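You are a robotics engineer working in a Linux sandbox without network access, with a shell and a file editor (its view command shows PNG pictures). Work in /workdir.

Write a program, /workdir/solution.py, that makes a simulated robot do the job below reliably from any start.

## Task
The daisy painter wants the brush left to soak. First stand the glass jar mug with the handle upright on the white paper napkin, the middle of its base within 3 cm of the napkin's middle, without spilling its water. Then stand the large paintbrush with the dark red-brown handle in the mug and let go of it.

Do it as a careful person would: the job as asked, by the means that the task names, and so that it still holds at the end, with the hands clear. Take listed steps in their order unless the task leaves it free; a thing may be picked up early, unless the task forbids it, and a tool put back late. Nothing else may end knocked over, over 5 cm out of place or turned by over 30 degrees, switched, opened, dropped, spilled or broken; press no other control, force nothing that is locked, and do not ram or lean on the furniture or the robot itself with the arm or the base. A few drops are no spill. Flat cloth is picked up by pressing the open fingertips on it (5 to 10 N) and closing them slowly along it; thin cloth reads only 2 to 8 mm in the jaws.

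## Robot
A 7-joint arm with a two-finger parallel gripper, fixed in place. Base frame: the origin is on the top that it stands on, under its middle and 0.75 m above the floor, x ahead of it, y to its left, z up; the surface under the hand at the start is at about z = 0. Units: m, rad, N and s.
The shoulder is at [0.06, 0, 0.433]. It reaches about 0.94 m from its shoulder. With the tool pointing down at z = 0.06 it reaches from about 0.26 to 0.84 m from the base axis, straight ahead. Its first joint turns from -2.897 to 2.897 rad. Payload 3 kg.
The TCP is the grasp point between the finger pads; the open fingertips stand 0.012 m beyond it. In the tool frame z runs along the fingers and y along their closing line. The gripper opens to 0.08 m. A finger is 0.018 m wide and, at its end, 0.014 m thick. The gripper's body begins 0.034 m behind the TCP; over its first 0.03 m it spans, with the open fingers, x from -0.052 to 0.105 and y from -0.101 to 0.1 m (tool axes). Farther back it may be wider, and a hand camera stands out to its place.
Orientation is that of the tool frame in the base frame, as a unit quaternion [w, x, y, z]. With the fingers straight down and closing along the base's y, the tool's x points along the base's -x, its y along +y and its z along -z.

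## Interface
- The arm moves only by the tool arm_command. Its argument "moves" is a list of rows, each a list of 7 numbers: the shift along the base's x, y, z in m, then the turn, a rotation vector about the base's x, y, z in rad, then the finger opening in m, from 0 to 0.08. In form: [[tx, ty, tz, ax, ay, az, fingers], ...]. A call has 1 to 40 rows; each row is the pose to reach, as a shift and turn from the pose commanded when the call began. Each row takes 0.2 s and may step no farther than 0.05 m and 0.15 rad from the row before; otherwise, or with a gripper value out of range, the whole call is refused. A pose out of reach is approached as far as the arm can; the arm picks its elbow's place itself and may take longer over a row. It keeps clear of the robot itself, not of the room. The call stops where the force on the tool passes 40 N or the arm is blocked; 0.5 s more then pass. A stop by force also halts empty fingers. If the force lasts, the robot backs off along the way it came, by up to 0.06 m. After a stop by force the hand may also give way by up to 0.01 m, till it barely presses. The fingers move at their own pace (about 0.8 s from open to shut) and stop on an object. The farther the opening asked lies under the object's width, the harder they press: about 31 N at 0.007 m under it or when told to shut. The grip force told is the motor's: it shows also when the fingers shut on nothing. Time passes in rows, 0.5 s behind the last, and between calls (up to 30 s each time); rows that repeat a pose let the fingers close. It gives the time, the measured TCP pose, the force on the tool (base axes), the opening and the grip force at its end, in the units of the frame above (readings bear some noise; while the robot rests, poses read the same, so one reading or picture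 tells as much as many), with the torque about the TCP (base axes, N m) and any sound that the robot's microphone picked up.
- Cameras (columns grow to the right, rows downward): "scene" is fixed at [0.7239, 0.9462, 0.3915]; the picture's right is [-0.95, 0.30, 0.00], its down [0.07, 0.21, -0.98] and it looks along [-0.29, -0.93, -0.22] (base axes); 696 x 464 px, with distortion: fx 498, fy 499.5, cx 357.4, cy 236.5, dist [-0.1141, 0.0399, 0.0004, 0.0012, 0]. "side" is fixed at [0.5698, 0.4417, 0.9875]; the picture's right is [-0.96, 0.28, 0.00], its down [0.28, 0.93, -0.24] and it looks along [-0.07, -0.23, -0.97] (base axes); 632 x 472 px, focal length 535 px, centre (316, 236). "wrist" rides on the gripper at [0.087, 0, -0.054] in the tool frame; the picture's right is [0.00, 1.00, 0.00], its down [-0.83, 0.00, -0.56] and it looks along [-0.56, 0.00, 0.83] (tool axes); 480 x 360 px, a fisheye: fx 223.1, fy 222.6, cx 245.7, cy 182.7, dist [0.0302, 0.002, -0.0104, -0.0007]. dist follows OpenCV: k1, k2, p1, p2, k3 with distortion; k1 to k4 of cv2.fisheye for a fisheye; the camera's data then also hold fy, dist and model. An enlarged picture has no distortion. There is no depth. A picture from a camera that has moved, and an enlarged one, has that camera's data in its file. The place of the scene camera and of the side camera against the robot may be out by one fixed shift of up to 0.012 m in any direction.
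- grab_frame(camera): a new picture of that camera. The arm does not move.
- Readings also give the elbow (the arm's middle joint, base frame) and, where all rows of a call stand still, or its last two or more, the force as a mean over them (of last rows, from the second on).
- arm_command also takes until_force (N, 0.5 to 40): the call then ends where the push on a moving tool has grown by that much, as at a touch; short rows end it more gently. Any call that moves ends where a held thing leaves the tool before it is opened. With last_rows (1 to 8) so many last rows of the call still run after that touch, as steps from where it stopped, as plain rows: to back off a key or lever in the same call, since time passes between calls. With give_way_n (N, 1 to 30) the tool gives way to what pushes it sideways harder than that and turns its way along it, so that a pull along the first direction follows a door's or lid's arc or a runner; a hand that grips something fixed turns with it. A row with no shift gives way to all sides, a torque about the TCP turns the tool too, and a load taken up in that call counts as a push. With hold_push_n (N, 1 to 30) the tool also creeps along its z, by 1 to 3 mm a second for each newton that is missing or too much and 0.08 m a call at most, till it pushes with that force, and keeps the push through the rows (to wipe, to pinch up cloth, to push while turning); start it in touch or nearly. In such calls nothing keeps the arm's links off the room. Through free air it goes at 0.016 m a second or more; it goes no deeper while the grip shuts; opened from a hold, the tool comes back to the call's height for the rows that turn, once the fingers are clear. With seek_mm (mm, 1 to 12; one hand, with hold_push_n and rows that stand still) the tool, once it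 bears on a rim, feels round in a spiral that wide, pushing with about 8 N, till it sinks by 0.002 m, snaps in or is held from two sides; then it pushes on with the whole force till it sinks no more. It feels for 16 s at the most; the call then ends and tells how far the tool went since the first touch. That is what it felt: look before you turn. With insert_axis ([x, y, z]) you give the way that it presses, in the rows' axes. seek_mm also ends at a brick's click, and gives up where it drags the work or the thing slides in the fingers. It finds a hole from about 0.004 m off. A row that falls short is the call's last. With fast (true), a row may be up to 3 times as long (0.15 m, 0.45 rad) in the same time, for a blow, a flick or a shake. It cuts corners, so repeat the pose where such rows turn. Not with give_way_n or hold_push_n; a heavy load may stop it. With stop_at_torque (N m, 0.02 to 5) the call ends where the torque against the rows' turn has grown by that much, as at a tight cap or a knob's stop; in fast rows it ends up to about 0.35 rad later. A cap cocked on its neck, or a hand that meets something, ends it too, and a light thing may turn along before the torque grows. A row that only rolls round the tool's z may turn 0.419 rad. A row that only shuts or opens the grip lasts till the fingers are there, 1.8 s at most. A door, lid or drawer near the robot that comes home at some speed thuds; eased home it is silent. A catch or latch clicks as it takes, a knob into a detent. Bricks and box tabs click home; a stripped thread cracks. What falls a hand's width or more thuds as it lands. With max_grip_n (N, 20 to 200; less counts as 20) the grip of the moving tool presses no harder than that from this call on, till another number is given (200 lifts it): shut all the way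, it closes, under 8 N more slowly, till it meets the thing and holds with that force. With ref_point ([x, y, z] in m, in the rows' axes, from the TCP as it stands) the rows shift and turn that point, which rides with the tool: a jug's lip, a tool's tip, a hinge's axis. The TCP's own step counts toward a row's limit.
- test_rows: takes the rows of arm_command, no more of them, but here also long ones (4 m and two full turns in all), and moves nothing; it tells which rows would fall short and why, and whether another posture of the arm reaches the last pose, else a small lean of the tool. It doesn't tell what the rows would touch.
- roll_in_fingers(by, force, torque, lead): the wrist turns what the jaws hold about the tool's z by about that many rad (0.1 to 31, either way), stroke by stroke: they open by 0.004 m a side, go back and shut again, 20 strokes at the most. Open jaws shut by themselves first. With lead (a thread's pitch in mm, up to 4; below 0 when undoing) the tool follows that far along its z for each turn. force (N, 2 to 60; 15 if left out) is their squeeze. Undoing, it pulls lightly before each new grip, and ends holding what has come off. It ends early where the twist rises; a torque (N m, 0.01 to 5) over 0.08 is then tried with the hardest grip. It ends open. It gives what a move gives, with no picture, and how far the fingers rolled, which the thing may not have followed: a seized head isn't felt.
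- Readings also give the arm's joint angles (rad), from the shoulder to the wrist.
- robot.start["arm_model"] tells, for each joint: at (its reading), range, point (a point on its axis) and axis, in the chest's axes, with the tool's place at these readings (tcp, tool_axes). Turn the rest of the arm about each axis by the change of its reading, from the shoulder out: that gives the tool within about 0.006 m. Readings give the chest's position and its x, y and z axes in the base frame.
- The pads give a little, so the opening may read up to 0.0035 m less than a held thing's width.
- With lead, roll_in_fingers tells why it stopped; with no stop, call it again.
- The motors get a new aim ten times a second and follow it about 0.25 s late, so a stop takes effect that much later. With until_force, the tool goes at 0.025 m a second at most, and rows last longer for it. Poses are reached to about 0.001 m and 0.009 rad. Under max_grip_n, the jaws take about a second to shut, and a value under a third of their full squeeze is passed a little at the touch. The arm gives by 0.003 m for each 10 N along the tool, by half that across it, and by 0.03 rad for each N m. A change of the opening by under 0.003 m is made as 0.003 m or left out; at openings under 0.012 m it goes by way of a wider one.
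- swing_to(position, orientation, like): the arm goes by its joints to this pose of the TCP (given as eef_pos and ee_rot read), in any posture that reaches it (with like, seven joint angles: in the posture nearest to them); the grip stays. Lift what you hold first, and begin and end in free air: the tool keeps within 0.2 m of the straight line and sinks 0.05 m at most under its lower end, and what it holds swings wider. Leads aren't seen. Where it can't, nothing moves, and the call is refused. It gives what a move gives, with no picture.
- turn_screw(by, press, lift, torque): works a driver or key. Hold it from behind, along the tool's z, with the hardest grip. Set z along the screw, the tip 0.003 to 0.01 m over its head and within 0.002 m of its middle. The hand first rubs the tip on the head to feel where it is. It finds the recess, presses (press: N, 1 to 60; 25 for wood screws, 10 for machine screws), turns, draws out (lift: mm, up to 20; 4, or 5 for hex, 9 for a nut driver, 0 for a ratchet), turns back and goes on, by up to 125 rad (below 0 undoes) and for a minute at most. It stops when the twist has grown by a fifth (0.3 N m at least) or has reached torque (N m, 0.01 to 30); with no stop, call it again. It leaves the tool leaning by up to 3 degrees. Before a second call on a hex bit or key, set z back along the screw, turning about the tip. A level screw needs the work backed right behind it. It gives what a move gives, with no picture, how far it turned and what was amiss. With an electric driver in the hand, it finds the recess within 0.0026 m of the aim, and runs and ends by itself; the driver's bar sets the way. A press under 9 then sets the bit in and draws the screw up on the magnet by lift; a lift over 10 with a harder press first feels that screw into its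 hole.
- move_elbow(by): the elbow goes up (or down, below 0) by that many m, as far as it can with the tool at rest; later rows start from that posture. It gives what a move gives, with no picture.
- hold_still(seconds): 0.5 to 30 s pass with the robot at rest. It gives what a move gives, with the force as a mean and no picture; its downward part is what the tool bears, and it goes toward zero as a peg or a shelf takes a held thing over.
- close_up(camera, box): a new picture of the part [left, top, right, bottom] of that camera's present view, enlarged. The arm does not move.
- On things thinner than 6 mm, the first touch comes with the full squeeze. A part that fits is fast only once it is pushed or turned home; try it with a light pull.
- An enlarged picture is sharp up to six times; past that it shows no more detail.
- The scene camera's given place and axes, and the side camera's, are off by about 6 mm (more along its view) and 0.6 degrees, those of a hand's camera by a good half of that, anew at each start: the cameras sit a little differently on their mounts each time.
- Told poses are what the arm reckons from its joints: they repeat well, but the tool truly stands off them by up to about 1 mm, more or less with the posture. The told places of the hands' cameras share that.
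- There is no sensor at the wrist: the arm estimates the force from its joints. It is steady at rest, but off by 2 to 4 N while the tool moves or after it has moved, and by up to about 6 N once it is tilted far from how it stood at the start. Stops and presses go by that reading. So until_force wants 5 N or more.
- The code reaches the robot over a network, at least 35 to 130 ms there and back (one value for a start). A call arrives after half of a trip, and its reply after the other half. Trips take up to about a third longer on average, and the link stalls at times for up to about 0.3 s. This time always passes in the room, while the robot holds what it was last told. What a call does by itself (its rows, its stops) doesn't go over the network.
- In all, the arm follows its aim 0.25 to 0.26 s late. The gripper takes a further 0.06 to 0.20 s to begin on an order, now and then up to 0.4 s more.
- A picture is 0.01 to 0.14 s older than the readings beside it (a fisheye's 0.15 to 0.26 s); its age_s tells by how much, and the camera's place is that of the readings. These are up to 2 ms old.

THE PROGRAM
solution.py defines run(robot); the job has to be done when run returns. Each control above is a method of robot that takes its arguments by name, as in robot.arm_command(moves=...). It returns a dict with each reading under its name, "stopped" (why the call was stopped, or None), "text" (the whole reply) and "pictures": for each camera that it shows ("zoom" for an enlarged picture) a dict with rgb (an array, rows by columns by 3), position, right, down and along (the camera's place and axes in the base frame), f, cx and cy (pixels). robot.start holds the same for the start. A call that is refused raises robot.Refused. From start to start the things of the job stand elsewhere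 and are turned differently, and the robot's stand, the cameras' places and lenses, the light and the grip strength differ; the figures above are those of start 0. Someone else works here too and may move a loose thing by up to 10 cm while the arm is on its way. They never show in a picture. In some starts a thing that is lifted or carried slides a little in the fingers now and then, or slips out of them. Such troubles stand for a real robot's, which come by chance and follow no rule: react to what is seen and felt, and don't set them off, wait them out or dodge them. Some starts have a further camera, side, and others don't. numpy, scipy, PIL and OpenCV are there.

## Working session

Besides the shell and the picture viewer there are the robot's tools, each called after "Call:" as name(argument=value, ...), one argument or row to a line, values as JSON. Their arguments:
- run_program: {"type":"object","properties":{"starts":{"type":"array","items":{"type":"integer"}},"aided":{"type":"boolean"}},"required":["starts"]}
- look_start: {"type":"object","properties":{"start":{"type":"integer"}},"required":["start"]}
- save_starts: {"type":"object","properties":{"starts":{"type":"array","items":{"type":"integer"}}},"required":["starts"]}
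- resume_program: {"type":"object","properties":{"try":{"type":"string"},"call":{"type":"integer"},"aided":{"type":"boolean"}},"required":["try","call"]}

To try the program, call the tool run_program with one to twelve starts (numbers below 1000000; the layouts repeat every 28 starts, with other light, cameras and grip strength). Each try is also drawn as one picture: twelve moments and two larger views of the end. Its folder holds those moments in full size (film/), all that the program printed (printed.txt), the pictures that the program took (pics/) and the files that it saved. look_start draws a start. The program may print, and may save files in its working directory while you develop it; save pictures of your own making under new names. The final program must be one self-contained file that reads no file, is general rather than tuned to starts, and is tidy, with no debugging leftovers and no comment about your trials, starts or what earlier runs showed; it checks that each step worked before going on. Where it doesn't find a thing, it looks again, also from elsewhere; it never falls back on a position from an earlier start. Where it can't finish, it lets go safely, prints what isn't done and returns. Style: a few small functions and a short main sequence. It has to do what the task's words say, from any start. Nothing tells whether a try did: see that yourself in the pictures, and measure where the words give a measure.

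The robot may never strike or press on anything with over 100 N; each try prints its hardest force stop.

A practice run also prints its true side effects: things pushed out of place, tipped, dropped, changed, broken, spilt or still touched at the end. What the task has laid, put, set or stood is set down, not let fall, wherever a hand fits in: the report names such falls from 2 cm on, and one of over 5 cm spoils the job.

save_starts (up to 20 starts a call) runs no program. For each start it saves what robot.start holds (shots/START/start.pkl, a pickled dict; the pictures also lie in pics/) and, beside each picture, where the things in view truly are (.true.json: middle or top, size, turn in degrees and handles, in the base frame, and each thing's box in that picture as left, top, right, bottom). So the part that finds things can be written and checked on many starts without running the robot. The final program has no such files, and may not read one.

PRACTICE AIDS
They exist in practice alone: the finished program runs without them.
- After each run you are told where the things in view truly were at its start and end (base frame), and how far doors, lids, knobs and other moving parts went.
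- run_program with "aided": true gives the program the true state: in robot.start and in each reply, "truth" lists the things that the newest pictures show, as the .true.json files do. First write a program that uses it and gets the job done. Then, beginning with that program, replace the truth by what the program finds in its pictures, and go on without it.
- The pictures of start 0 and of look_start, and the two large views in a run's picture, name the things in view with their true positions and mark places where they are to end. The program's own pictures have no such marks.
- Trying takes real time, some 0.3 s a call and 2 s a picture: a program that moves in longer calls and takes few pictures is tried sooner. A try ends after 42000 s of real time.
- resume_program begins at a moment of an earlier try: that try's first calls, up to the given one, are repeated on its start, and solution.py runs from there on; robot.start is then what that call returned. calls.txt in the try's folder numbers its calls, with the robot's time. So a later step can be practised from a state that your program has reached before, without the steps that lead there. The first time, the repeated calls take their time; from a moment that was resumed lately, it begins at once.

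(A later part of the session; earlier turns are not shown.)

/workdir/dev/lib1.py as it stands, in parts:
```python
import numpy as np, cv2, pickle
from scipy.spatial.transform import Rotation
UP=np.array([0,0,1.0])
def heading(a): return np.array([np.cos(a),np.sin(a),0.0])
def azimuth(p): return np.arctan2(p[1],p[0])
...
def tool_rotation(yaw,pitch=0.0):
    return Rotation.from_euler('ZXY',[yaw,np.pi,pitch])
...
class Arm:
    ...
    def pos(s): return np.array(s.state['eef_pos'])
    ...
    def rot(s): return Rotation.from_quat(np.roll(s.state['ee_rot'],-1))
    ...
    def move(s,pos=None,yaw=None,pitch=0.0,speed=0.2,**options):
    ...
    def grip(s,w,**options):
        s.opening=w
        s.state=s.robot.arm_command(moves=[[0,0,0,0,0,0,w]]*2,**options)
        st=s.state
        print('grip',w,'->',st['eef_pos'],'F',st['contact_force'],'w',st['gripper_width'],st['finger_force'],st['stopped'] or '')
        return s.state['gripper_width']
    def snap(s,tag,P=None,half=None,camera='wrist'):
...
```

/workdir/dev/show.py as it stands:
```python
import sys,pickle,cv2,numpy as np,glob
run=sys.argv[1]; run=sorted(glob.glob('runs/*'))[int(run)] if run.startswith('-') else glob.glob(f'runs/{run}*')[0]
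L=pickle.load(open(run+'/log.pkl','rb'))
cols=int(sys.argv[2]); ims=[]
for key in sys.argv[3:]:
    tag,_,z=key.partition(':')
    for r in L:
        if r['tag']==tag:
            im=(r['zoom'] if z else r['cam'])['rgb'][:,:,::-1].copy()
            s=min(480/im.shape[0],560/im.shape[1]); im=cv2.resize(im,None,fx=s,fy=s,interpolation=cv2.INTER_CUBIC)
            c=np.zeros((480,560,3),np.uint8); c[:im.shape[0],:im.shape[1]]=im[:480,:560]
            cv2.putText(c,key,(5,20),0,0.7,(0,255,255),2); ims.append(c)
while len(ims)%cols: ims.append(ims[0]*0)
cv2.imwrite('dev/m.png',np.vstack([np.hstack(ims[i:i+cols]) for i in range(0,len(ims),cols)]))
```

View /workdir/dev/m.png

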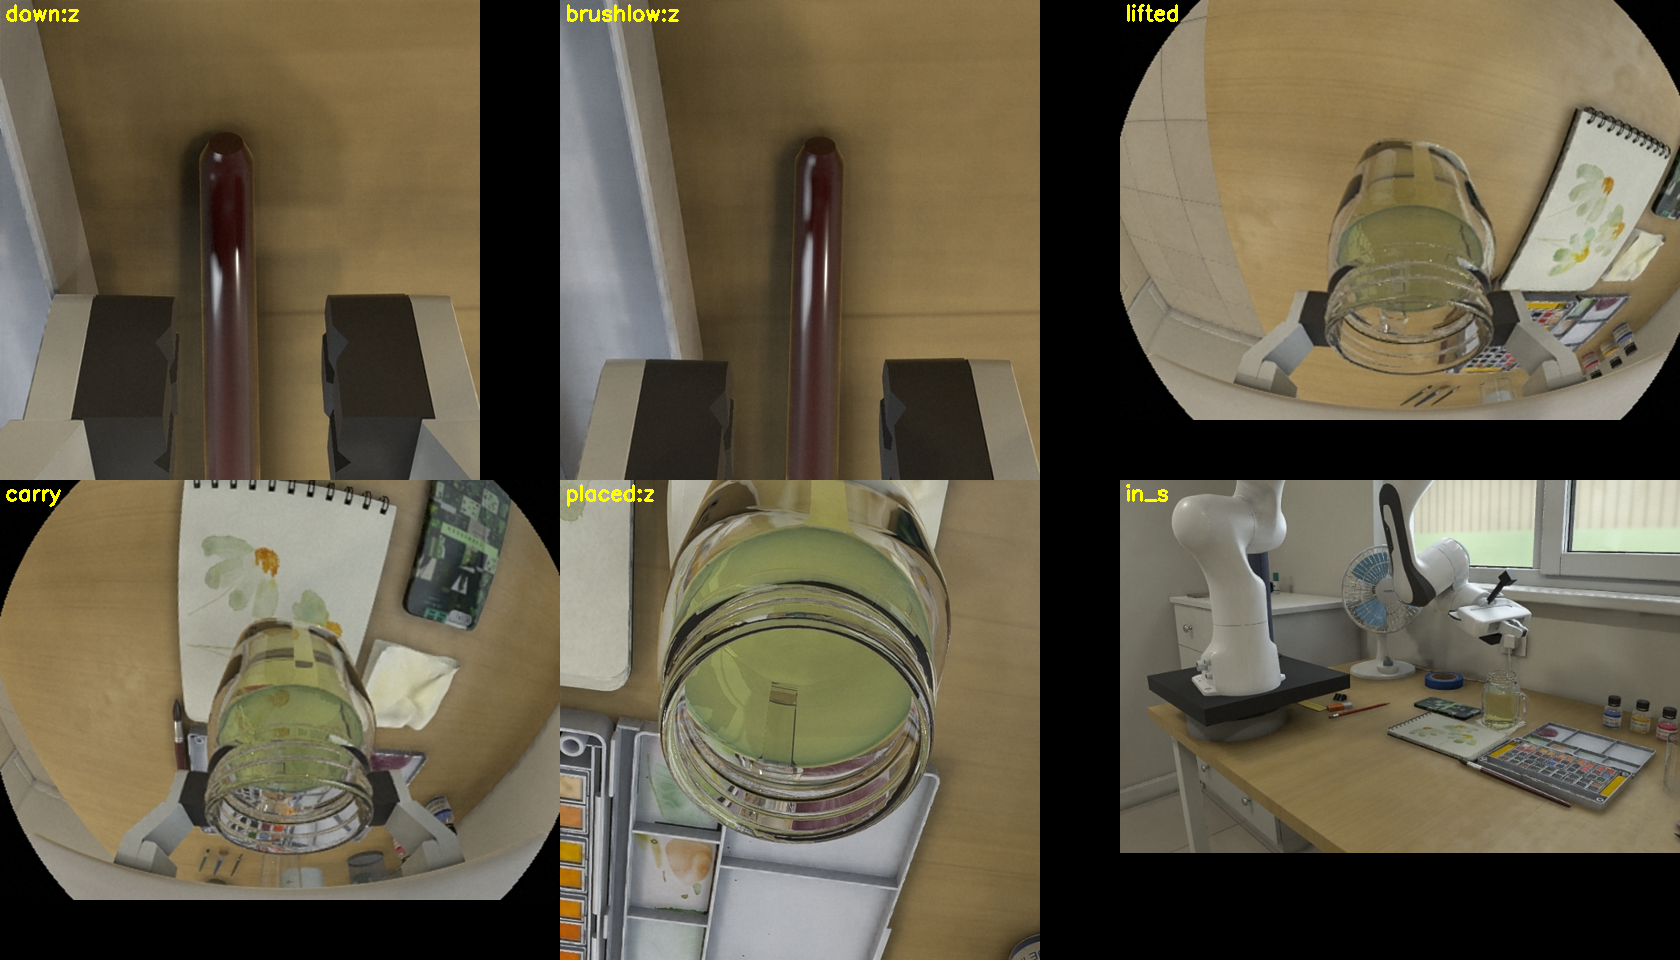

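```bash
cd /workdir && cat dev/lib1.py > solution.py; cat >> solution.py <<'E'
def job(a):
    T={t['name']:t for t in a.robot.start['truth']}
    t=T['large round paintbrush']; c=np.array(t['centre'])*[1,1,0]; d=heading(np.radians(t['yaw'])); yaw=azimuth(-d)
    n=np.cross(UP,d)
    a.move(c*max(1,0.39/np.linalg.norm(c))+0.18*UP,yaw); a.grip(0.018)
    g=c-(0.1125-0.015)*d
    a.move(g*max(1,0.37/np.linalg.norm(g))+0.07*UP,yaw)
    a.move(g+0.06*UP,yaw)
    cmd=np.zeros(3); p0=a.pos
    def rel(v,k=1,**o):
        nonlocal cmd
        cmd=cmd+v
        a.state=a.robot.arm_command(moves=[[*map(float,v),0,0,0,0.018]]*k,**o)
        e=(a.pos-p0-cmd)*1000
        print('   step n %.1f z %.1f err d %.2f n %.2f z %.2f'%(v@n*1000,v[2]*1000,e@d,e@n,e[2]), a.rot.as_rotvec().round(4), a.state['stopped'] or '')
    for v in (0*n,0*n,0.004*n,0*n,0.0005*n,0.0005*n,0.0005*n,-0.0005*n,-0.0005*n,-0.0005*n,-0.0005*n,-0.001*n,0.001*n,0.001*n,-0.01*UP,-0.01*UP,0.01*UP,0.01*UP): rel(v)
    for v in (0.004*n,-0.004*n,-0.02*UP,0.02*UP): rel(v,6)
    for v in (-0.02*UP,0.02*UP,-0.02*UP): rel(v,1,until_force=8)
    for i,off in enumerate((0.004,0.005,0.006,0.007,0.008)):
        a.move(g+off*n+0.032*UP,yaw); a.snap('above%d'%i,a.pos,50)
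        a.move(a.pos*[1,1,0]+0.0135*UP,yaw,speed=0.05,until_force=6); N=a.snap('down%d'%i,a.pos,50)
        print(off,(a.pos-g)@n,N.get('large round paintbrush'))
        a.move(a.pos*[1,1,0]+0.032*UP,yaw)
def run(robot):
    a=Arm(robot)
    try: job(a)
    finally: pickle.dump(a.log,open('log.pkl','wb'))
E
```

```text
(no output)
```

Call:
run_program(
  starts=[2,1],
  aided=true,
)

```text
start 2: the program ran to its end; ended at 59 s after 64 calls; force stops 0; side effects: none; picture: runs/007_start2/film.png
truly, at the start (base frame, m): glass jar mug middle [0.397, 0.067, 0.059], turned 0.0 degrees; paper napkin middle [0.437, 0.405, 0.003], its own corners [[0.395, 0.357, 0.0], [0.396, 0.357, 0.001], [0.4, 0.36, 0.015], [0.395, 0.365, 0.012]], 24% lying open; large round paintbrush middle [0.596, 0.186, 0.005], turned 178.0 degrees
truly, at the end (base frame, m): glass jar mug middle [0.397, 0.067, 0.059], turned 0.0 degrees; paper napkin middle [0.437, 0.405, 0.003], its own corners [[0.395, 0.357, 0.0], [0.396, 0.357, 0.001], [0.4, 0.36, 0.015], [0.395, 0.365, 0.012]], 24% lying open; large round paintbrush middle [0.596, 0.186, 0.005], turned 176.0 degrees; ivory black paint pan middle [0.698, 0.245, 0.007], turned 90.0 degrees; warm black paint pan middle [0.678, 0.245, 0.007], turned 91.0 degrees; neutral grey paint pan middle [0.719, 0.245, 0.007], turned 90.0 degrees; pan tray middle [0.698, 0.253, 0.007], turned 90.0 degrees; sepia paint pan middle [0.655, 0.245, 0.007], turned 91.0 degrees; shadow green paint pan middle [0.698, 0.261, 0.007], turned 90.0 degrees; olive black paint pan middle [0.678, 0.261, 0.007], turned 90.0 degrees; yellow ochre paint pan middle [0.719, 0.261, 0.007], turned 90.0 degrees; burnt umber paint pan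 middle [0.635, 0.245, 0.007], turned 91.0 degrees; deep teal paint pan middle [0.655, 0.261, 0.007], turned 90.0 degrees; pan tray middle [0.635, 0.253, 0.007], turned 90.0 degrees; pine green paint pan middle [0.635, 0.261, 0.007], turned 89.0 degrees; raw umber paint pan middle [0.615, 0.244, 0.007], turned 90.0 degrees
0.1 q [0.1, 1.01, 0.18, 1.62, -0.3, 0.52, -2.65]  
mv [0.693 0.178 0.032] -> [0.6933, 0.1776, 0.0311] F [-1.7, 1.7, 1.8] w 0.0176 0.1 q [0.1, 1.02, 0.18, 1.62, -0.3, 0.52, -2.66]  
mv [0.693 0.178 0.014] -> [0.6936, 0.1771, 0.0136] F [-2.4, 0.9, -0.1] w 0.0176 0.1 q [0.11, 1.06, 0.17, 1.59, -0.3, 0.51, -2.65]  
0.005 0.005488387482305819 {'name': 'large round paintbrush', 'centre': [0.596, 0.186, 0.005], 'size': [0.225, 0.011, 0.011], 'yaw': 178.0, 'tilt': 1, 'foot_top_z': [-0.002, 0.012]}
mv [0.694 0.177 0.032] -> [0.6937, 0.1771, 0.0325] F [-2.3, 2.3, 0.3] w 0.0176 0.1 q [0.1, 1.02, 0.18, 1.62, -0.3, 0.54, -2.65]  
mv [0.693 0.177 0.032] -> [0.6933, 0.1771, 0.0323] F [-2.6, 1.6, 0.5] w 0.0176 0.0 q [0.1, 1.01, 0.18, 1.63, -0.3, 0.52, -2.65]  
mv [0.693 0.177 0.014] -> [0.6931, 0.177, 0.0126] F [-4.2, 1.7, 0.6] w 0.0176 0.2 q [0.1, 1.06, 0.17, 1.59, -0.31, 0.51, -2.65]  
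0.006 0.005605776313358995 {'name': 'large round paintbrush', 'centre': [0.596, 0.186, 0.005], 'size': [0.225, 0.011, 0.011], 'yaw': 177.0, 'tilt': 1, 'foot_top_z': [-0.002, 0.012]}
mv [0.693 0.177 0.032] -> [0.6931, 0.1771, 0.0325] F [-0.4, 2.3, 0.7] w 0.0176 0.0 q [0.1, 1.01, 0.18, 1.62, -0.31, 0.54, -2.65]  
mv [0.693 0.176 0.032] -> [0.6929, 0.1749, 0.0322] F [-0.9, 2.9, 1.0] w 0.0176 0.1 q [0.09, 1.01, 0.18, 1.62, -0.31, 0.53, -2.65]  
mv [0.693 0.175 0.014] -> [0.6932, 0.1756, 0.0178] F [-1.6, 2.5, 0.2] w 0.0176 0.2 q [0.09, 1.05, 0.18, 1.61, -0.32, 0.51, -2.65] stopped in row 4: the force on the tool changed by as much as was asked; the commanded pose now lies on the row's line, as far along as the tool got 
0.007 0.007001433521515463 {'name': 'large round paintbrush', 'centre': [0.596, 0.186, 0.005], 'size': [0.225, 0.011, 0.011], 'yaw': 176.0, 'tilt': 1, 'foot_top_z': [-0.002, 0.012]}
mv [0.693 0.176 0.032] -> [0.6934, 0.1754, 0.0323] F [-1.6, 1.8, 0.8] w 0.0176 0.0 q [0.09, 1.01, 0.19, 1.63, -0.32, 0.52, -2.65]  
mv [0.693 0.175 0.032] -> [0.693, 0.1746, 0.0312] F [-1.3, 0.8, 0.6] w 0.0176 0.0 q [0.09, 1.02, 0.18, 1.62, -0.32, 0.53, -2.64]  
mv [0.693 0.175 0.014] -> [0.693, 0.1748, 0.0139] F [-1.1, 2.4, -0.1] w 0.0176 0.1 q [0.09, 1.06, 0.18, 1.59, -0.32, 0.52, -2.64]  
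0.008 0.007807926082471239 {'name': 'large round paintbrush', 'centre': [0.596, 0.186, 0.005], 'size': [0.225, 0.011, 0.011], 'yaw': 176.0, 'tilt': 1, 'foot_top_z': [-0.002, 0.012]}
mv [0.693 0.175 0.032] -> [0.6933, 0.1745, 0.0319] F [-1.0, 0.9, 2.4] w 0.0176 0.3 q [0.08, 1.02, 0.2, 1.63, -0.32, 0.53, -2.65]

start 1: the program ran to its end; ended at 49 s after 64 calls; force stops 0; side effects: none; picture: runs/007_start1/film.png
truly, at the start (base frame, m): glass jar mug middle [0.409, 0.401, 0.059], turned -135.0 degrees; paper napkin middle [0.613, 0.041, 0.003], its own corners [[0.61, 0.104, 0.0], [0.609, 0.104, 0.001], [0.609, 0.099, 0.015], [0.615, 0.099, 0.012]], 24% lying open; large round paintbrush middle [0.347, 0.084, 0.005], turned 43.0 degrees
truly, at the end (base frame, m): glass jar mug middle [0.409, 0.401, 0.059], turned -135.0 degrees; paper napkin middle [0.613, 0.041, 0.003], its own corners [[0.61, 0.104, 0.0], [0.609, 0.104, 0.001], [0.609, 0.099, 0.015], [0.615, 0.099, 0.012]], 24% lying open; large round paintbrush middle [0.347, 0.084, 0.005], turned 43.0 degrees; ivory black paint pan middle [0.315, -0.03, 0.007], turned -45.0 degrees; warm black paint pan middle [0.33, -0.016, 0.007], turned -44.0 degrees; neutral grey paint pan middle [0.301, -0.044, 0.007], turned -45.0 degrees; sepia paint pan middle [0.346, 0.0, 0.007], turned -44.0 degrees; pan tray middle [0.321, -0.036, 0.007], turned -45.0 degrees; shadow green paint pan middle [0.327, -0.041, 0.007], turned -45.0 degrees; olive black paint pan middle [0.341, -0.027, 0.007], turned -46.0 degrees; burnt umber paint pan middle [0.36, 0.015, 0.007], turned -44.0 degrees; yellow ochre paint pan middle [0.312, -0.056, 0.007], turned -45.0 degrees; deep teal paint pan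 middle [0.357, -0.011, 0.007], turned -45.0 degrees; pan tray middle [0.366, 0.009, 0.007], turned -45.0 degrees; pine green paint pan middle [0.372, 0.003, 0.007], turned -46.0 degrees; raw umber paint pan middle [0.374, 0.029, 0.007], turned -45.0 degrees
011], 'yaw': 43.0, 'tilt': 1, 'foot_top_z': [-0.002, 0.012]}
mv [0.274 0.022 0.032] -> [0.2751, 0.0217, 0.0381] F [1.0, 0.2, -1.0] w 0.0183 0.1 q [0.07, 0.73, 0.05, 2.99, 0.07, -0.56, -0.7]  
mv [0.272 0.021 0.032] -> [0.2746, 0.0215, 0.0378] F [0.9, -0.1, -0.7] w 0.0183 0.1 q [0.07, 0.74, 0.04, 2.99, 0.06, -0.57, -0.69]  
mv [0.275 0.022 0.014] -> [0.2744, 0.0213, 0.0365] F [0.8, -0.2, -0.6] w 0.0183 0.0 q [0.05, 0.74, 0.07, 2.98, 0.09, -0.57, -0.73]  
0.005 0.003657203849015411 {'name': 'large round paintbrush', 'centre': [0.347, 0.084, 0.005], 'size': [0.225, 0.011, 0.011], 'yaw': 43.0, 'tilt': 1, 'foot_top_z': [-0.002, 0.012]}
mv [0.274 0.021 0.032] -> [0.2754, 0.0212, 0.0361] F [0.3, 1.3, 0.0] w 0.0183 0.0 q [0.11, 0.74, -0.0, 2.98, 0.0, -0.57, -0.65]  
mv [0.272 0.022 0.032] -> [0.2743, 0.0212, 0.0358] F [0.0, 0.0, 0.3] w 0.0183 0.1 q [0.06, 0.75, 0.05, 2.98, 0.08, -0.58, -0.71]  
mv [0.274 0.021 0.014] -> [0.2742, 0.0213, 0.0347] F [-0.5, 0.0, 0.9] w 0.0183 0.2 q [0.06, 0.75, 0.05, 2.98, 0.07, -0.58, -0.71]  
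0.006 0.0037936035210278953 {'name': 'large round paintbrush', 'centre': [0.347, 0.084, 0.005], 'size': [0.225, 0.011, 0.011], 'yaw': 43.0, 'tilt': 1, 'foot_top_z': [-0.002, 0.012]}
mv [0.274 0.021 0.032] -> [0.2754, 0.0209, 0.035] F [0.2, -0.2, 0.6] w 0.0183 0.1 q [0.06, 0.75, 0.05, 2.98, 0.07, -0.57, -0.71]  
mv [0.271 0.023 0.032] -> [0.2738, 0.0221, 0.0352] F [0.4, 0.7, -1.1] w 0.0183 0.1 q [0.06, 0.75, 0.05, 2.98, 0.07, -0.58, -0.71]  
mv [0.274 0.022 0.014] -> [0.274, 0.0224, 0.0347] F [0.0, 0.3, -1.1] w 0.0183 0.0 q [0.08, 0.75, 0.05, 2.98, 0.09, -0.57, -0.71]  
0.007 0.004734492264821468 {'name': 'large round paintbrush', 'centre': [0.347, 0.084, 0.005], 'size': [0.225, 0.011, 0.011], 'yaw': 43.0, 'tilt': 1, 'foot_top_z': [-0.002, 0.012]}
mv [0.274 0.022 0.032] -> [0.2754, 0.0223, 0.0349] F [-0.4, 0.3, -0.9] w 0.0183 0.1 q [0.09, 0.75, 0.02, 2.98, 0.04, -0.57, -0.68]  
mv [0.27  0.023 0.032] -> [0.2741, 0.023, 0.0347] F [-0.4, 0.9, -1.5] w 0.0183 0.1 q [0.06, 0.75, 0.06, 2.98, 0.09, -0.58, -0.71]  
mv [0.274 0.023 0.014] -> [0.2741, 0.0231, 0.0347] F [-0.3, 0.9, -1.4] w 0.0183 0.1 q [0.06, 0.75, 0.06, 2.98, 0.09, -0.58, -0.71]  
0.008 0.005178240019948644 {'name': 'large round paintbrush', 'centre': [0.347, 0.084, 0.005], 'size': [0.225, 0.011, 0.011], 'yaw': 43.0, 'tilt': 1, 'foot_top_z': [-0.002, 0.012]}
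mv [0.274 0.023 0.032] -> [0.275, 0.0227, 0.0348] F [-0.3, 0.7, -1.2] w 0.0183 0.1 q [0.06, 0.75, 0.06, 2.98, 0.09, -0.57, -0.72]
```

```bash
cd /workdir && for r in $(ls -d runs/* | tail -2); do cut -c1-150 $r/printed.txt; done; python3 dev/show.py -2 5 above0:z above1:z above2:z above3:z above4:z down0:z down1:z down2:z down3:z down4:z; python3 -c "
import cv2; cv2.imwrite('/workdir/dev/m.png',cv2.resize(cv2.imread('/workdir/dev/m.png'),None,fx=0.6,fy=0.6,interpolation=cv2.INTER_AREA))"
```

```text
mv [0.379 0.092 0.18 ] -> [0.3795, 0.092, 0.1802] F [0.1, 1.4, -0.9] w 0.08 0.0 q [0.87, 0.02, -0.57, 2.93, 0.04, 0.2, -0.5]  
grip 0.018 -> [0.3796, 0.092, 0.1801] F [0.2, 1.4, -0.8] w 0.0183 0.0 
mv [0.369 0.023 0.07 ] -> [0.3687, 0.0228, 0.0698] F [0.6, 0.6, -0.1] w 0.0183 0.0 q [-0.16, 0.57, 0.43, 2.73, 1.1, -0.25, -1.62]  
mv [0.276 0.018 0.06 ] -> [0.2761, 0.0179, 0.0604] F [1.8, 0.8, -1.2] w 0.0183 0.0 q [-0.24, 0.68, 0.37, 3.02, 0.43, -0.57, -1.06]  
   step n 0.0 z 0.0 err d 0.07 n -0.07 z -0.10 [-1.1487  2.9219 -0.0031] 
   step n 0.0 z 0.0 err d 0.00 n 0.00 z -0.10 [-1.1487  2.9219 -0.0031] 
   step n 4.0 z 0.0 err d -0.21 n -0.12 z -0.10 [-1.1487  2.9219 -0.0031] 
   step n 0.0 z 0.0 err d -0.06 n -0.25 z -0.20 [-1.1487  2.9219 -0.0031] 
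   step n 0.5 z 0.0 err d -0.06 n -0.75 z -0.20 [-1.1487  2.9219 -0.0031] 
   step n 0.5 z 0.0 err d 0.91 n -0.65 z -0.30 [-1.1487  2.9219 -0.0031] 
   step n 0.5 z 0.0 err d 0.17 n -0.33 z -0.40 [-1.1487  2.9219 -0.0031] 
   step n -0.5 z -0.0 err d 0.25 n 0.10 z -0.40 [-1.1487  2.9219 -0.0031] 
   step n -0.5 z -0.0 err d 0.22 n -0.60 z -0.20 [-1.1487  2.9219 -0.0031] 
   step n -0.5 z -0.0 err d 0.06 n 0.32 z -0.30 [-1.1487  2.9219 -0.0031] 
   step n -0.5 z -0.0 err d -0.18 n -0.46 z -0.50 [-1.1487  2.9219 -0.0031] 
   step n -1.0 z -0.0 err d -0.11 n 0.61 z -0.40 [-1.1487  2.9219 -0.0031] 
   step n 1.0 z 0.0 err d -0.11 n -0.39 z -0.50 [-1.1487  2.9219 -0.0031] 
   step n 1.0 z 0.0 err d 0.12 n 0.17 z -0.40 [-1.1487  2.9219 -0.0031] 
   step n 0.0 z -10.0 err d 0.41 n -0.10 z 0.40 [ 1.159  -2.9178 -0.    ] 
   step n 0.0 z -10.0 err d 0.43 n -0.66 z 5.50 [ 1.159  -2.9178 -0.    ] 
   step n 0.0 z 10.0 err d 0.71 n -0.51 z 5.40 [ 1.159  -2.9178 -0.    ] 
   step n 0.0 z 10.0 err d 0.72 n -0.94 z 6.10 [ 1.1624 -2.9186  0.0031] 
   step n 4.0 z 0.0 err d 0.81 n -1.33 z 5.70 [ 1.159  -2.9178 -0.    ] 
   step n -4.0 z -0.0 err d 0.65 n -0.73 z 5.90 [ 1.1597 -2.9197  0.0031] 
   step n 0.0 z -20.0 err d 0.72 n -0.94 z 5.60 [ 1.1582 -2.916  -0.    ] 
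   step n 0.0 z 20.0 err d 0.15 n -0.82 z 5.10 [ 1.1582 -2.916  -0.    ] 
   step n 0.0 z -20.0 err d 1.21 n -0.57 z 6.20 [ 1.1544 -2.9175 -0.    ] 
   step n 0.0 z 20.0 err d 0.30 n -0.95 z 6.10 [ 1.159  -2.9178 -0.    ] 
   step n 0.0 z -20.0 err d 0.45 n -1.23 z 6.20 [ 1.1544 -2.9175 -0.    ] 
mv [0.273 0.02  0.032] -> [0.2738, 0.0205, 0.0428] F [0.5, 0.0, -0.8] w 0.0183 0.1 q [0.06, 0.72, 0.04, 3.0, 0.05, -0.58, -0.71]  
mv [0.274 0.02  0.014] -> [0.2742, 0.0218, 0.0409] F [0.7, 0.0, -0.2] w 0.0183 0.0 q [0.06, 0.73, 0.05, 3.0, 0.06, -0.58, -0.71]  
0.004 0.0041592803718374805 {'name': 'large round paintbrush', 'centre': [0.347, 0.084, 0.005], 'size': [0.225, 0.011, 0.011], 'yaw': 43.0, 'tilt': 1,
mv [0.274 0.022 0.032] -> [0.2751, 0.0217, 0.0381] F [1.0, 0.2, -1.0] w 0.0183 0.1 q [0.07, 0.73, 0.05, 2.99, 0.07, -0.56, -0.7]  
mv [0.272 0.021 0.032] -> [0.2746, 0.0215, 0.0378] F [0.9, -0.1, -0.7] w 0.0183 0.1 q [0.07, 0.74, 0.04, 2.99, 0.06, -0.57, -0.69]  
mv [0.275 0.022 0.014] -> [0.2744, 0.0213, 0.0365] F [0.8, -0.2, -0.6] w 0.0183 0.0 q [0.05, 0.74, 0.07, 2.98, 0.09, -0.57, -0.73]  
0.005 0.003657203849015411 {'name': 'large round paintbrush', 'centre': [0.347, 0.084, 0.005], 'size': [0.225, 0.011, 0.011], 'yaw': 43.0, 'tilt': 1, 
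mv [0.274 0.021 0.032] -> [0.2754, 0.0212, 0.0361] F [0.3, 1.3, 0.0] w 0.0183 0.0 q [0.11, 0.74, -0.0, 2.98, 0.0, -0.57, -0.65]  
mv [0.272 0.022 0.032] -> [0.2743, 0.0212, 0.0358] F [0.0, 0.0, 0.3] w 0.0183 0.1 q [0.06, 0.75, 0.05, 2.98, 0.08, -0.58, -0.71]  
mv [0.274 0.021 0.014] -> [0.2742, 0.0213, 0.0347] F [-0.5, 0.0, 0.9] w 0.0183 0.2 q [0.06, 0.75, 0.05, 2.98, 0.07, -0.58, -0.71]  
0.006 0.0037936035210278953 {'name': 'large round paintbrush', 'centre': [0.347, 0.084, 0.005], 'size': [0.225, 0.011, 0.011], 'yaw': 43.0, 'tilt': 1,
mv [0.274 0.021 0.032] -> [0.2754, 0.0209, 0.035] F [0.2, -0.2, 0.6] w 0.0183 0.1 q [0.06, 0.75, 0.05, 2.98, 0.07, -0.57, -0.71]  
mv [0.271 0.023 0.032] -> [0.2738, 0.0221, 0.0352] F [0.4, 0.7, -1.1] w 0.0183 0.1 q [0.06, 0.75, 0.05, 2.98, 0.07, -0.58, -0.71]  
mv [0.274 0.022 0.014] -> [0.274, 0.0224, 0.0347] F [0.0, 0.3, -1.1] w 0.0183 0.0 q [0.08, 0.75, 0.05, 2.98, 0.09, -0.57, -0.71]  
0.007 0.004734492264821468 {'name': 'large round paintbrush', 'centre': [0.347, 0.084, 0.005], 'size': [0.225, 0.011, 0.011], 'yaw': 43.0, 'tilt': 1, 
mv [0.274 0.022 0.032] -> [0.2754, 0.0223, 0.0349] F [-0.4, 0.3, -0.9] w 0.0183 0.1 q [0.09, 0.75, 0.02, 2.98, 0.04, -0.57, -0.68]  
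mv [0.27  0.023 0.032] -> [0.2741, 0.023, 0.0347] F [-0.4, 0.9, -1.5] w 0.0183 0.1 q [0.06, 0.75, 0.06, 2.98, 0.09, -0.58, -0.71]  
mv [0.274 0.023 0.014] -> [0.2741, 0.0231, 0.0347] F [-0.3, 0.9, -1.4] w 0.0183 0.1 q [0.06, 0.75, 0.06, 2.98, 0.09, -0.58, -0.71]  
0.008 0.005178240019948644 {'name': 'large round paintbrush', 'centre': [0.347, 0.084, 0.005], 'size': [0.225, 0.011, 0.011], 'yaw': 43.0, 'tilt': 1, 
mv [0.274 0.023 0.032] -> [0.275, 0.0227, 0.0348] F [-0.3, 0.7, -1.2] w 0.0183 0.1 q [0.06, 0.75, 0.06, 2.98, 0.09, -0.57, -0.72]  
mv [0.596 0.186 0.18 ] -> [0.5956, 0.1861, 0.1798] F [-1.4, 0.8, 0.4] w 0.08 0.1 q [0.05, 0.48, 0.27, 2.15, -0.25, 0.54, -2.6]  
grip 0.018 -> [0.5956, 0.186, 0.1798] F [-1.4, 0.7, 0.4] w 0.0176 0.1 
mv [0.693 0.183 0.07 ] -> [0.6935, 0.182, 0.0698] F [-0.6, 2.6, 3.0] w 0.0176 0.0 q [0.1, 0.93, 0.19, 1.67, -0.28, 0.57, -2.66]  
mv [0.693 0.183 0.06 ] -> [0.6939, 0.1828, 0.0606] F [-2.2, 0.6, 0.9] w 0.0176 0.1 q [0.1, 0.95, 0.19, 1.66, -0.29, 0.56, -2.65]  
   step n 0.0 z 0.0 err d 0.00 n 0.00 z -0.10 [-3.1392  0.0502 -0.    ] 
   step n 0.0 z 0.0 err d 0.00 n 0.00 z -0.10 [-3.1392  0.0502 -0.    ] 
   step n 4.0 z 0.0 err d 0.08 n -0.50 z -0.30 [-3.1391  0.0534 -0.    ] 
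   step n 0.0 z 0.0 err d 0.08 n -0.60 z -0.20 [-3.1392  0.0502 -0.    ] 
   step n 0.5 z 0.0 err d 0.35 n -0.09 z -0.60 [-3.1392  0.0502 -0.    ] 
   step n 0.5 z 0.0 err d 0.36 n -0.98 z -0.70 [-3.1392  0.0502 -0.    ] 
   step n 0.5 z 0.0 err d 0.30 n 0.11 z -0.50 [-3.1391  0.0534 -0.    ] 
   step n -0.5 z -0.0 err d 0.31 n 0.51 z -0.50 [-3.1392  0.0502 -0.    ] 
   step n -0.5 z -0.0 err d 0.46 n -0.48 z -0.60 [-3.1392  0.0502 -0.    ] 
   step n -0.5 z -0.0 err d 0.35 n 0.21 z -0.50 [-3.1392  0.0502 -0.    ] 
   step n -0.5 z -0.0 err d 0.35 n 0.71 z -0.50 [-3.1392  0.0502 -0.    ] 
   step n -1.0 z -0.0 err d 0.52 n -0.08 z -0.80 [-3.1392  0.0502 -0.    ] 
   step n 1.0 z 0.0 err d 0.52 n -1.08 z -0.80 [-3.1392  0.0502 -0.    ] 
   step n 1.0 z 0.0 err d 0.46 n -0.38 z -0.80 [-3.1391  0.0534 -0.    ] 
   step n 0.0 z -10.0 err d 0.26 n -0.49 z -0.70 [-3.1392  0.0502 -0.    ] 
   step n 0.0 z -10.0 err d 0.34 n 0.21 z 0.10 [-3.1392e+00  5.0200e-02 -3.1000e-03] 
   step n 0.0 z 10.0 err d 0.44 n 0.02 z -0.90 [-3.1391  0.0534 -0.    ] 
   step n 0.0 z 10.0 err d 0.53 n 0.32 z -0.60 [-3.1391e+00  5.3400e-02 -3.1000e-03] 
   step n 4.0 z 0.0 err d 0.31 n -0.28 z -0.20 [-3.1392  0.0502 -0.    ] 
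   step n -4.0 z -0.0 err d -0.35 n -0.21 z -0.40 [-3.1392  0.0502 -0.    ] 
   step n 0.0 z -20.0 err d 0.66 n -0.37 z -0.20 [-3.1392  0.0502 -0.    ] 
   step n 0.0 z 20.0 err d -0.25 n -0.11 z -0.30 [-3.1392  0.0502 -0.    ] 
   step n 0.0 z -20.0 err d -0.05 n -0.10 z -0.40 [-3.1392  0.0502 -0.    ] 
   step n 0.0 z 20.0 err d 0.46 n -0.48 z -0.30 [-3.1392e+00  5.0200e-02 -3.1000e-03] 
   step n 0.0 z -20.0 err d 0.35 n -0.19 z 0.30 [-3.1392  0.0502 -0.    ] 
mv [0.693 0.179 0.032] -> [0.6933, 0.1783, 0.0314] F [-2.6, 2.4, 0.8] w 0.0176 0.0 q [0.11, 1.02, 0.17, 1.62, -0.29, 0.53, -2.65]  
mv [0.693 0.178 0.014] -> [0.6934, 0.1785, 0.0134] F [-3.8, 0.1, 0.3] w 0.0175 0.0 q [0.12, 1.06, 0.16, 1.58, -0.3, 0.53, -2.66]  
0.004 0.0040962202238196 {'name': 'large round paintbrush', 'centre': [0.596, 0.186, 0.005], 'size': [0.225, 0.011, 0.011], 'yaw': 178.0, 'tilt': 1, '
mv [0.693 0.178 0.032] -> [0.6933, 0.1789, 0.0327] F [-2.3, 0.9, 1.4] w 0.0176 0.1 q [0.1, 1.01, 0.18, 1.62, -0.3, 0.52, -2.65]  
mv [0.693 0.178 0.032] -> [0.6933, 0.1776, 0.0311] F [-1.7, 1.7, 1.8] w 0.0176 0.1 q [0.1, 1.02, 0.18, 1.62, -0.3, 0.52, -2.66]  
mv [0.693 0.178 0.014] -> [0.6936, 0.1771, 0.0136] F [-2.4, 0.9, -0.1] w 0.0176 0.1 q [0.11, 1.06, 0.17, 1.59, -0.3, 0.51, -2.65]  
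0.005 0.005488387482305819 {'name': 'large round paintbrush', 'centre': [0.596, 0.186, 0.005], 'size': [0.225, 0.011, 0.011], 'yaw': 178.0, 'tilt': 1,
mv [0.694 0.177 0.032] -> [0.6937, 0.1771, 0.0325] F [-2.3, 2.3, 0.3] w 0.0176 0.1 q [0.1, 1.02, 0.18, 1.62, -0.3, 0.54, -2.65]  
mv [0.693 0.177 0.032] -> [0.6933, 0.1771, 0.0323] F [-2.6, 1.6, 0.5] w 0.0176 0.0 q [0.1, 1.01, 0.18, 1.63, -0.3, 0.52, -2.65]  
mv [0.693 0.177 0.014] -> [0.6931, 0.177, 0.0126] F [-4.2, 1.7, 0.6] w 0.0176 0.2 q [0.1, 1.06, 0.17, 1.59, -0.31, 0.51, -2.65]  
0.006 0.005605776313358995 {'name': 'large round paintbrush', 'centre': [0.596, 0.186, 0.005], 'size': [0.225, 0.011, 0.011], 'yaw': 177.0, 'tilt': 1,
mv [0.693 0.177 0.032] -> [0.6931, 0.1771, 0.0325] F [-0.4, 2.3, 0.7] w 0.0176 0.0 q [0.1, 1.01, 0.18, 1.62, -0.31, 0.54, -2.65]  
mv [0.693 0.176 0.032] -> [0.6929, 0.1749, 0.0322] F [-0.9, 2.9, 1.0] w 0.0176 0.1 q [0.09, 1.01, 0.18, 1.62, -0.31, 0.53, -2.65]  
mv [0.693 0.175 0.014] -> [0.6932, 0.1756, 0.0178] F [-1.6, 2.5, 0.2] w 0.0176 0.2 q [0.09, 1.05, 0.18, 1.61, -0.32, 0.51, -2.65] stopped in row 4: th
0.007 0.007001433521515463 {'name': 'large round paintbrush', 'centre': [0.596, 0.186, 0.005], 'size': [0.225, 0.011, 0.011], 'yaw': 176.0, 'tilt': 1,
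mv [0.693 0.176 0.032] -> [0.6934, 0.1754, 0.0323] F [-1.6, 1.8, 0.8] w 0.0176 0.0 q [0.09, 1.01, 0.19, 1.63, -0.32, 0.52, -2.65]  
mv [0.693 0.175 0.032] -> [0.693, 0.1746, 0.0312] F [-1.3, 0.8, 0.6] w 0.0176 0.0 q [0.09, 1.02, 0.18, 1.62, -0.32, 0.53, -2.64]  
mv [0.693 0.175 0.014] -> [0.693, 0.1748, 0.0139] F [-1.1, 2.4, -0.1] w 0.0176 0.1 q [0.09, 1.06, 0.18, 1.59, -0.32, 0.52, -2.64]  
0.008 0.007807926082471239 {'name': 'large round paintbrush', 'centre': [0.596, 0.186, 0.005], 'size': [0.225, 0.011, 0.011], 'yaw': 176.0, 'tilt': 1,
mv [0.693 0.175 0.032] -> [0.6933, 0.1745, 0.0319] F [-1.0, 0.9, 2.4] w 0.0176 0.3 q [0.08, 1.02, 0.2, 1.63, -0.32, 0.53, -2.65]  
```

View /workdir/dev/m.png

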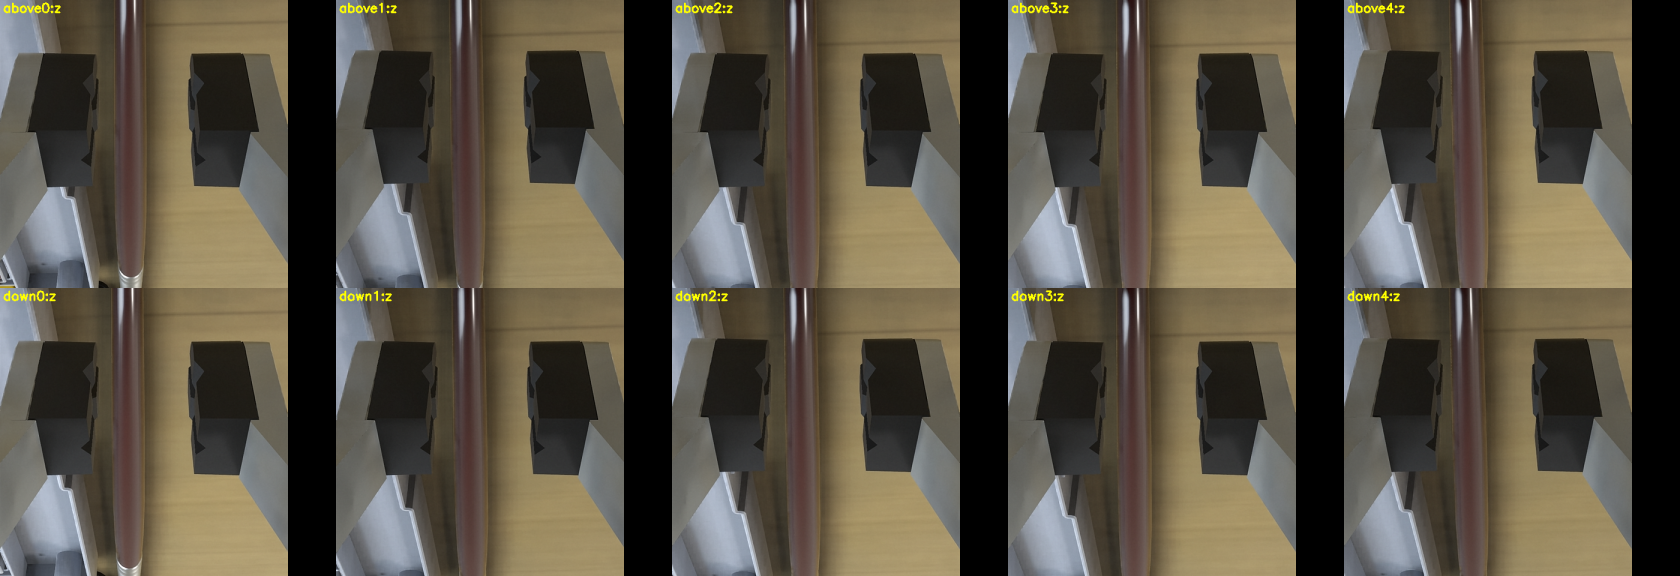

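```bash
cd /workdir && sed -i 's/^import numpy as np, cv2, pickle/import numpy as np, cv2, pickle\nLOG=open("trace.txt","w") if __name__!="lib1" else None\ndef print(*a): LOG.write(" ".join(map(str,a))+"\\n"); LOG.flush()/' dev/lib1.py && cat dev/lib1.py > solution.py; cat >> solution.py <<'E'
def mugpos(T):
    t=T['glass jar mug']; p=np.array(t['centre'])-0.0165*heading(np.radians(t['yaw'])); p[2]=0; return p
def job(a):
    T={t['name']:t for t in a.robot.start['truth']}
    def upd(*args,**kw):
        N=a.snap(*args,**kw)
        for k in ('glass jar mug','paper napkin','large round paintbrush'):
            if k in N and k in T and np.linalg.norm(np.array(N[k]['centre'])-T[k]['centre'])>0.003:
                print('   CHANGED',args[0],k,T[k]['centre'],N[k]['centre'],N[k].get('yaw'),N[k].get('tilt'),'tool',a.rot.inv().apply(N[k]['centre']-a.pos).round(3))
        T.update(N)
    a.snap('fingers',a.pos,110)
    nap=np.array(T['paper napkin']['centre'])*[1,1,0]
    a.move(nap+0.22*UP,azimuth(nap)+np.pi); upd('napkin',nap,70)
    nap=np.array(T['paper napkin']['centre'])*[1,1,0]
    for i in range(3):
        m=mugpos(T); yaw=azimuth(m)+np.pi
        a.move(m+0.06*heading(azimuth(m))+0.24*UP,yaw); upd('mughigh',m+0.118*UP,60)
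        a.move(m+0.17*UP,yaw); upd('mug',m+0.118*UP,80)
        if np.linalg.norm(mugpos(T)-m)<0.002: break
    a.move(m+0.111*UP,until_force=8); upd('mugdown')
    a.grip(0.0)
    a.move(m+0.15*UP,speed=0.05); upd('lifted')
    d=(nap-m)/np.linalg.norm(nap-m)
    a.move(nap-0.12*d+0.15*UP,speed=0.1); upd('carry')
    nap=np.array(T['paper napkin']['centre'])*[1,1,0]
    a.move(nap+0.15*UP,speed=0.1); upd('over')
    a.move(nap+0.104*UP,speed=0.05,until_force=8)
    a.grip(0.08)
    a.move(nap+0.2*UP); upd('placed',nap+0.118*UP,80)
    a.move(nap+0.06*heading(azimuth(nap))+0.24*UP,azimuth(nap)+np.pi); upd('placedhigh',nap+0.118*UP,60)
    t=T['large round paintbrush']; c=np.array(t['centre'])*[1,1,0]; d=heading(np.radians(t['yaw'])); yaw=azimuth(-d)
    a.move(c*max(1,0.39/np.linalg.norm(c))+0.22*UP,yaw); upd('brush',c,110)
    a.grip(0.018)
    for i in range(3):
        t=T['large round paintbrush']; c=np.array(t['centre'])*[1,1,0]; d=heading(np.radians(t['yaw'])); yaw=azimuth(-d)
        g=c-(0.1125-0.015)*d
        lean=0.25 if np.linalg.norm(g)<0.33 else 0.0
        a.move(g*max(1,0.37/np.linalg.norm(g))+0.08*UP,yaw,lean); upd('brushmid',g,90)
        a.move(g+0.035*UP,yaw,lean); upd('brushlow',a.pos+0.02*a.rot.apply([1,0,0]),80)
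        if np.linalg.norm(np.array(T['large round paintbrush']['centre'])[:2]-c[:2])<0.002: break
    n=np.cross(UP,d)
    for off in (0.0053,0.0066,0.004,0.008):
        a.move(g+off*n+0.033*UP,yaw,lean)
        a.move(g+off*n+0.0135*UP,yaw,lean,speed=0.05,until_force=7); upd('down',a.pos+0.02*a.rot.apply([1,0,0]),80)
        if a.pos[2]<0.0155: break
    a.grip(0.0)
    a.move(a.pos+0.05*UP,yaw,lean,speed=0.05); upd('held',a.pos+0.06*d,90)
    a.move(g*max(1,0.38/np.linalg.norm(g))+0.1*UP,yaw,lean)
    a.move(a.pos*[1,1,0]+0.25*UP,yaw,lean); upd('held2')
    m=mugpos(T); yaw=azimuth(m)+np.pi+2.36
    a.move(m+0.25*UP,yaw,lean); upd('heldover')
    tip=np.array([0,0,0.0095])+0.21*np.array([-np.cos(lean),0,-np.sin(lean)])
    def tipto(P,pitch,**kw): return a.move(P-tool_rotation(yaw,pitch+lean).apply(tip),yaw,pitch+lean,**kw)
    a.move(m+0.36*UP,yaw,0.6+lean); upd('tilt')
    tipto(m+0.15*UP,1.4); upd('aim',m+0.12*UP,60); a.snap('aim_s',m+0.2*UP,130,'scene')
    tipto(m+0.016*UP-0.018*heading(yaw),1.4,speed=0.08,until_force=8); upd('in')
    tipto(m+0.016*UP-0.02*heading(yaw),1.25,speed=0.08,until_force=8); a.snap('in_s',m+0.12*UP,100,'scene')
    a.grip(0.05); upd('rel')
    a.move(a.pos-0.08*a.rot.apply([0,0,1])+0.03*UP,yaw,1.25+lean); upd('back')
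    a.move(a.pos*[1,1,0]+0.34*UP,yaw,0.5); upd('back2')
    a.move(m+0.34*UP,yaw,0); upd('end',m+0.12*UP,70); a.snap('end_s',m+0.12*UP,100,'scene')
def run(robot):
    a=Arm(robot)
    try: job(a)
    finally: pickle.dump(a.log,open('log.pkl','wb'))
E
```

```text
(no output)
```

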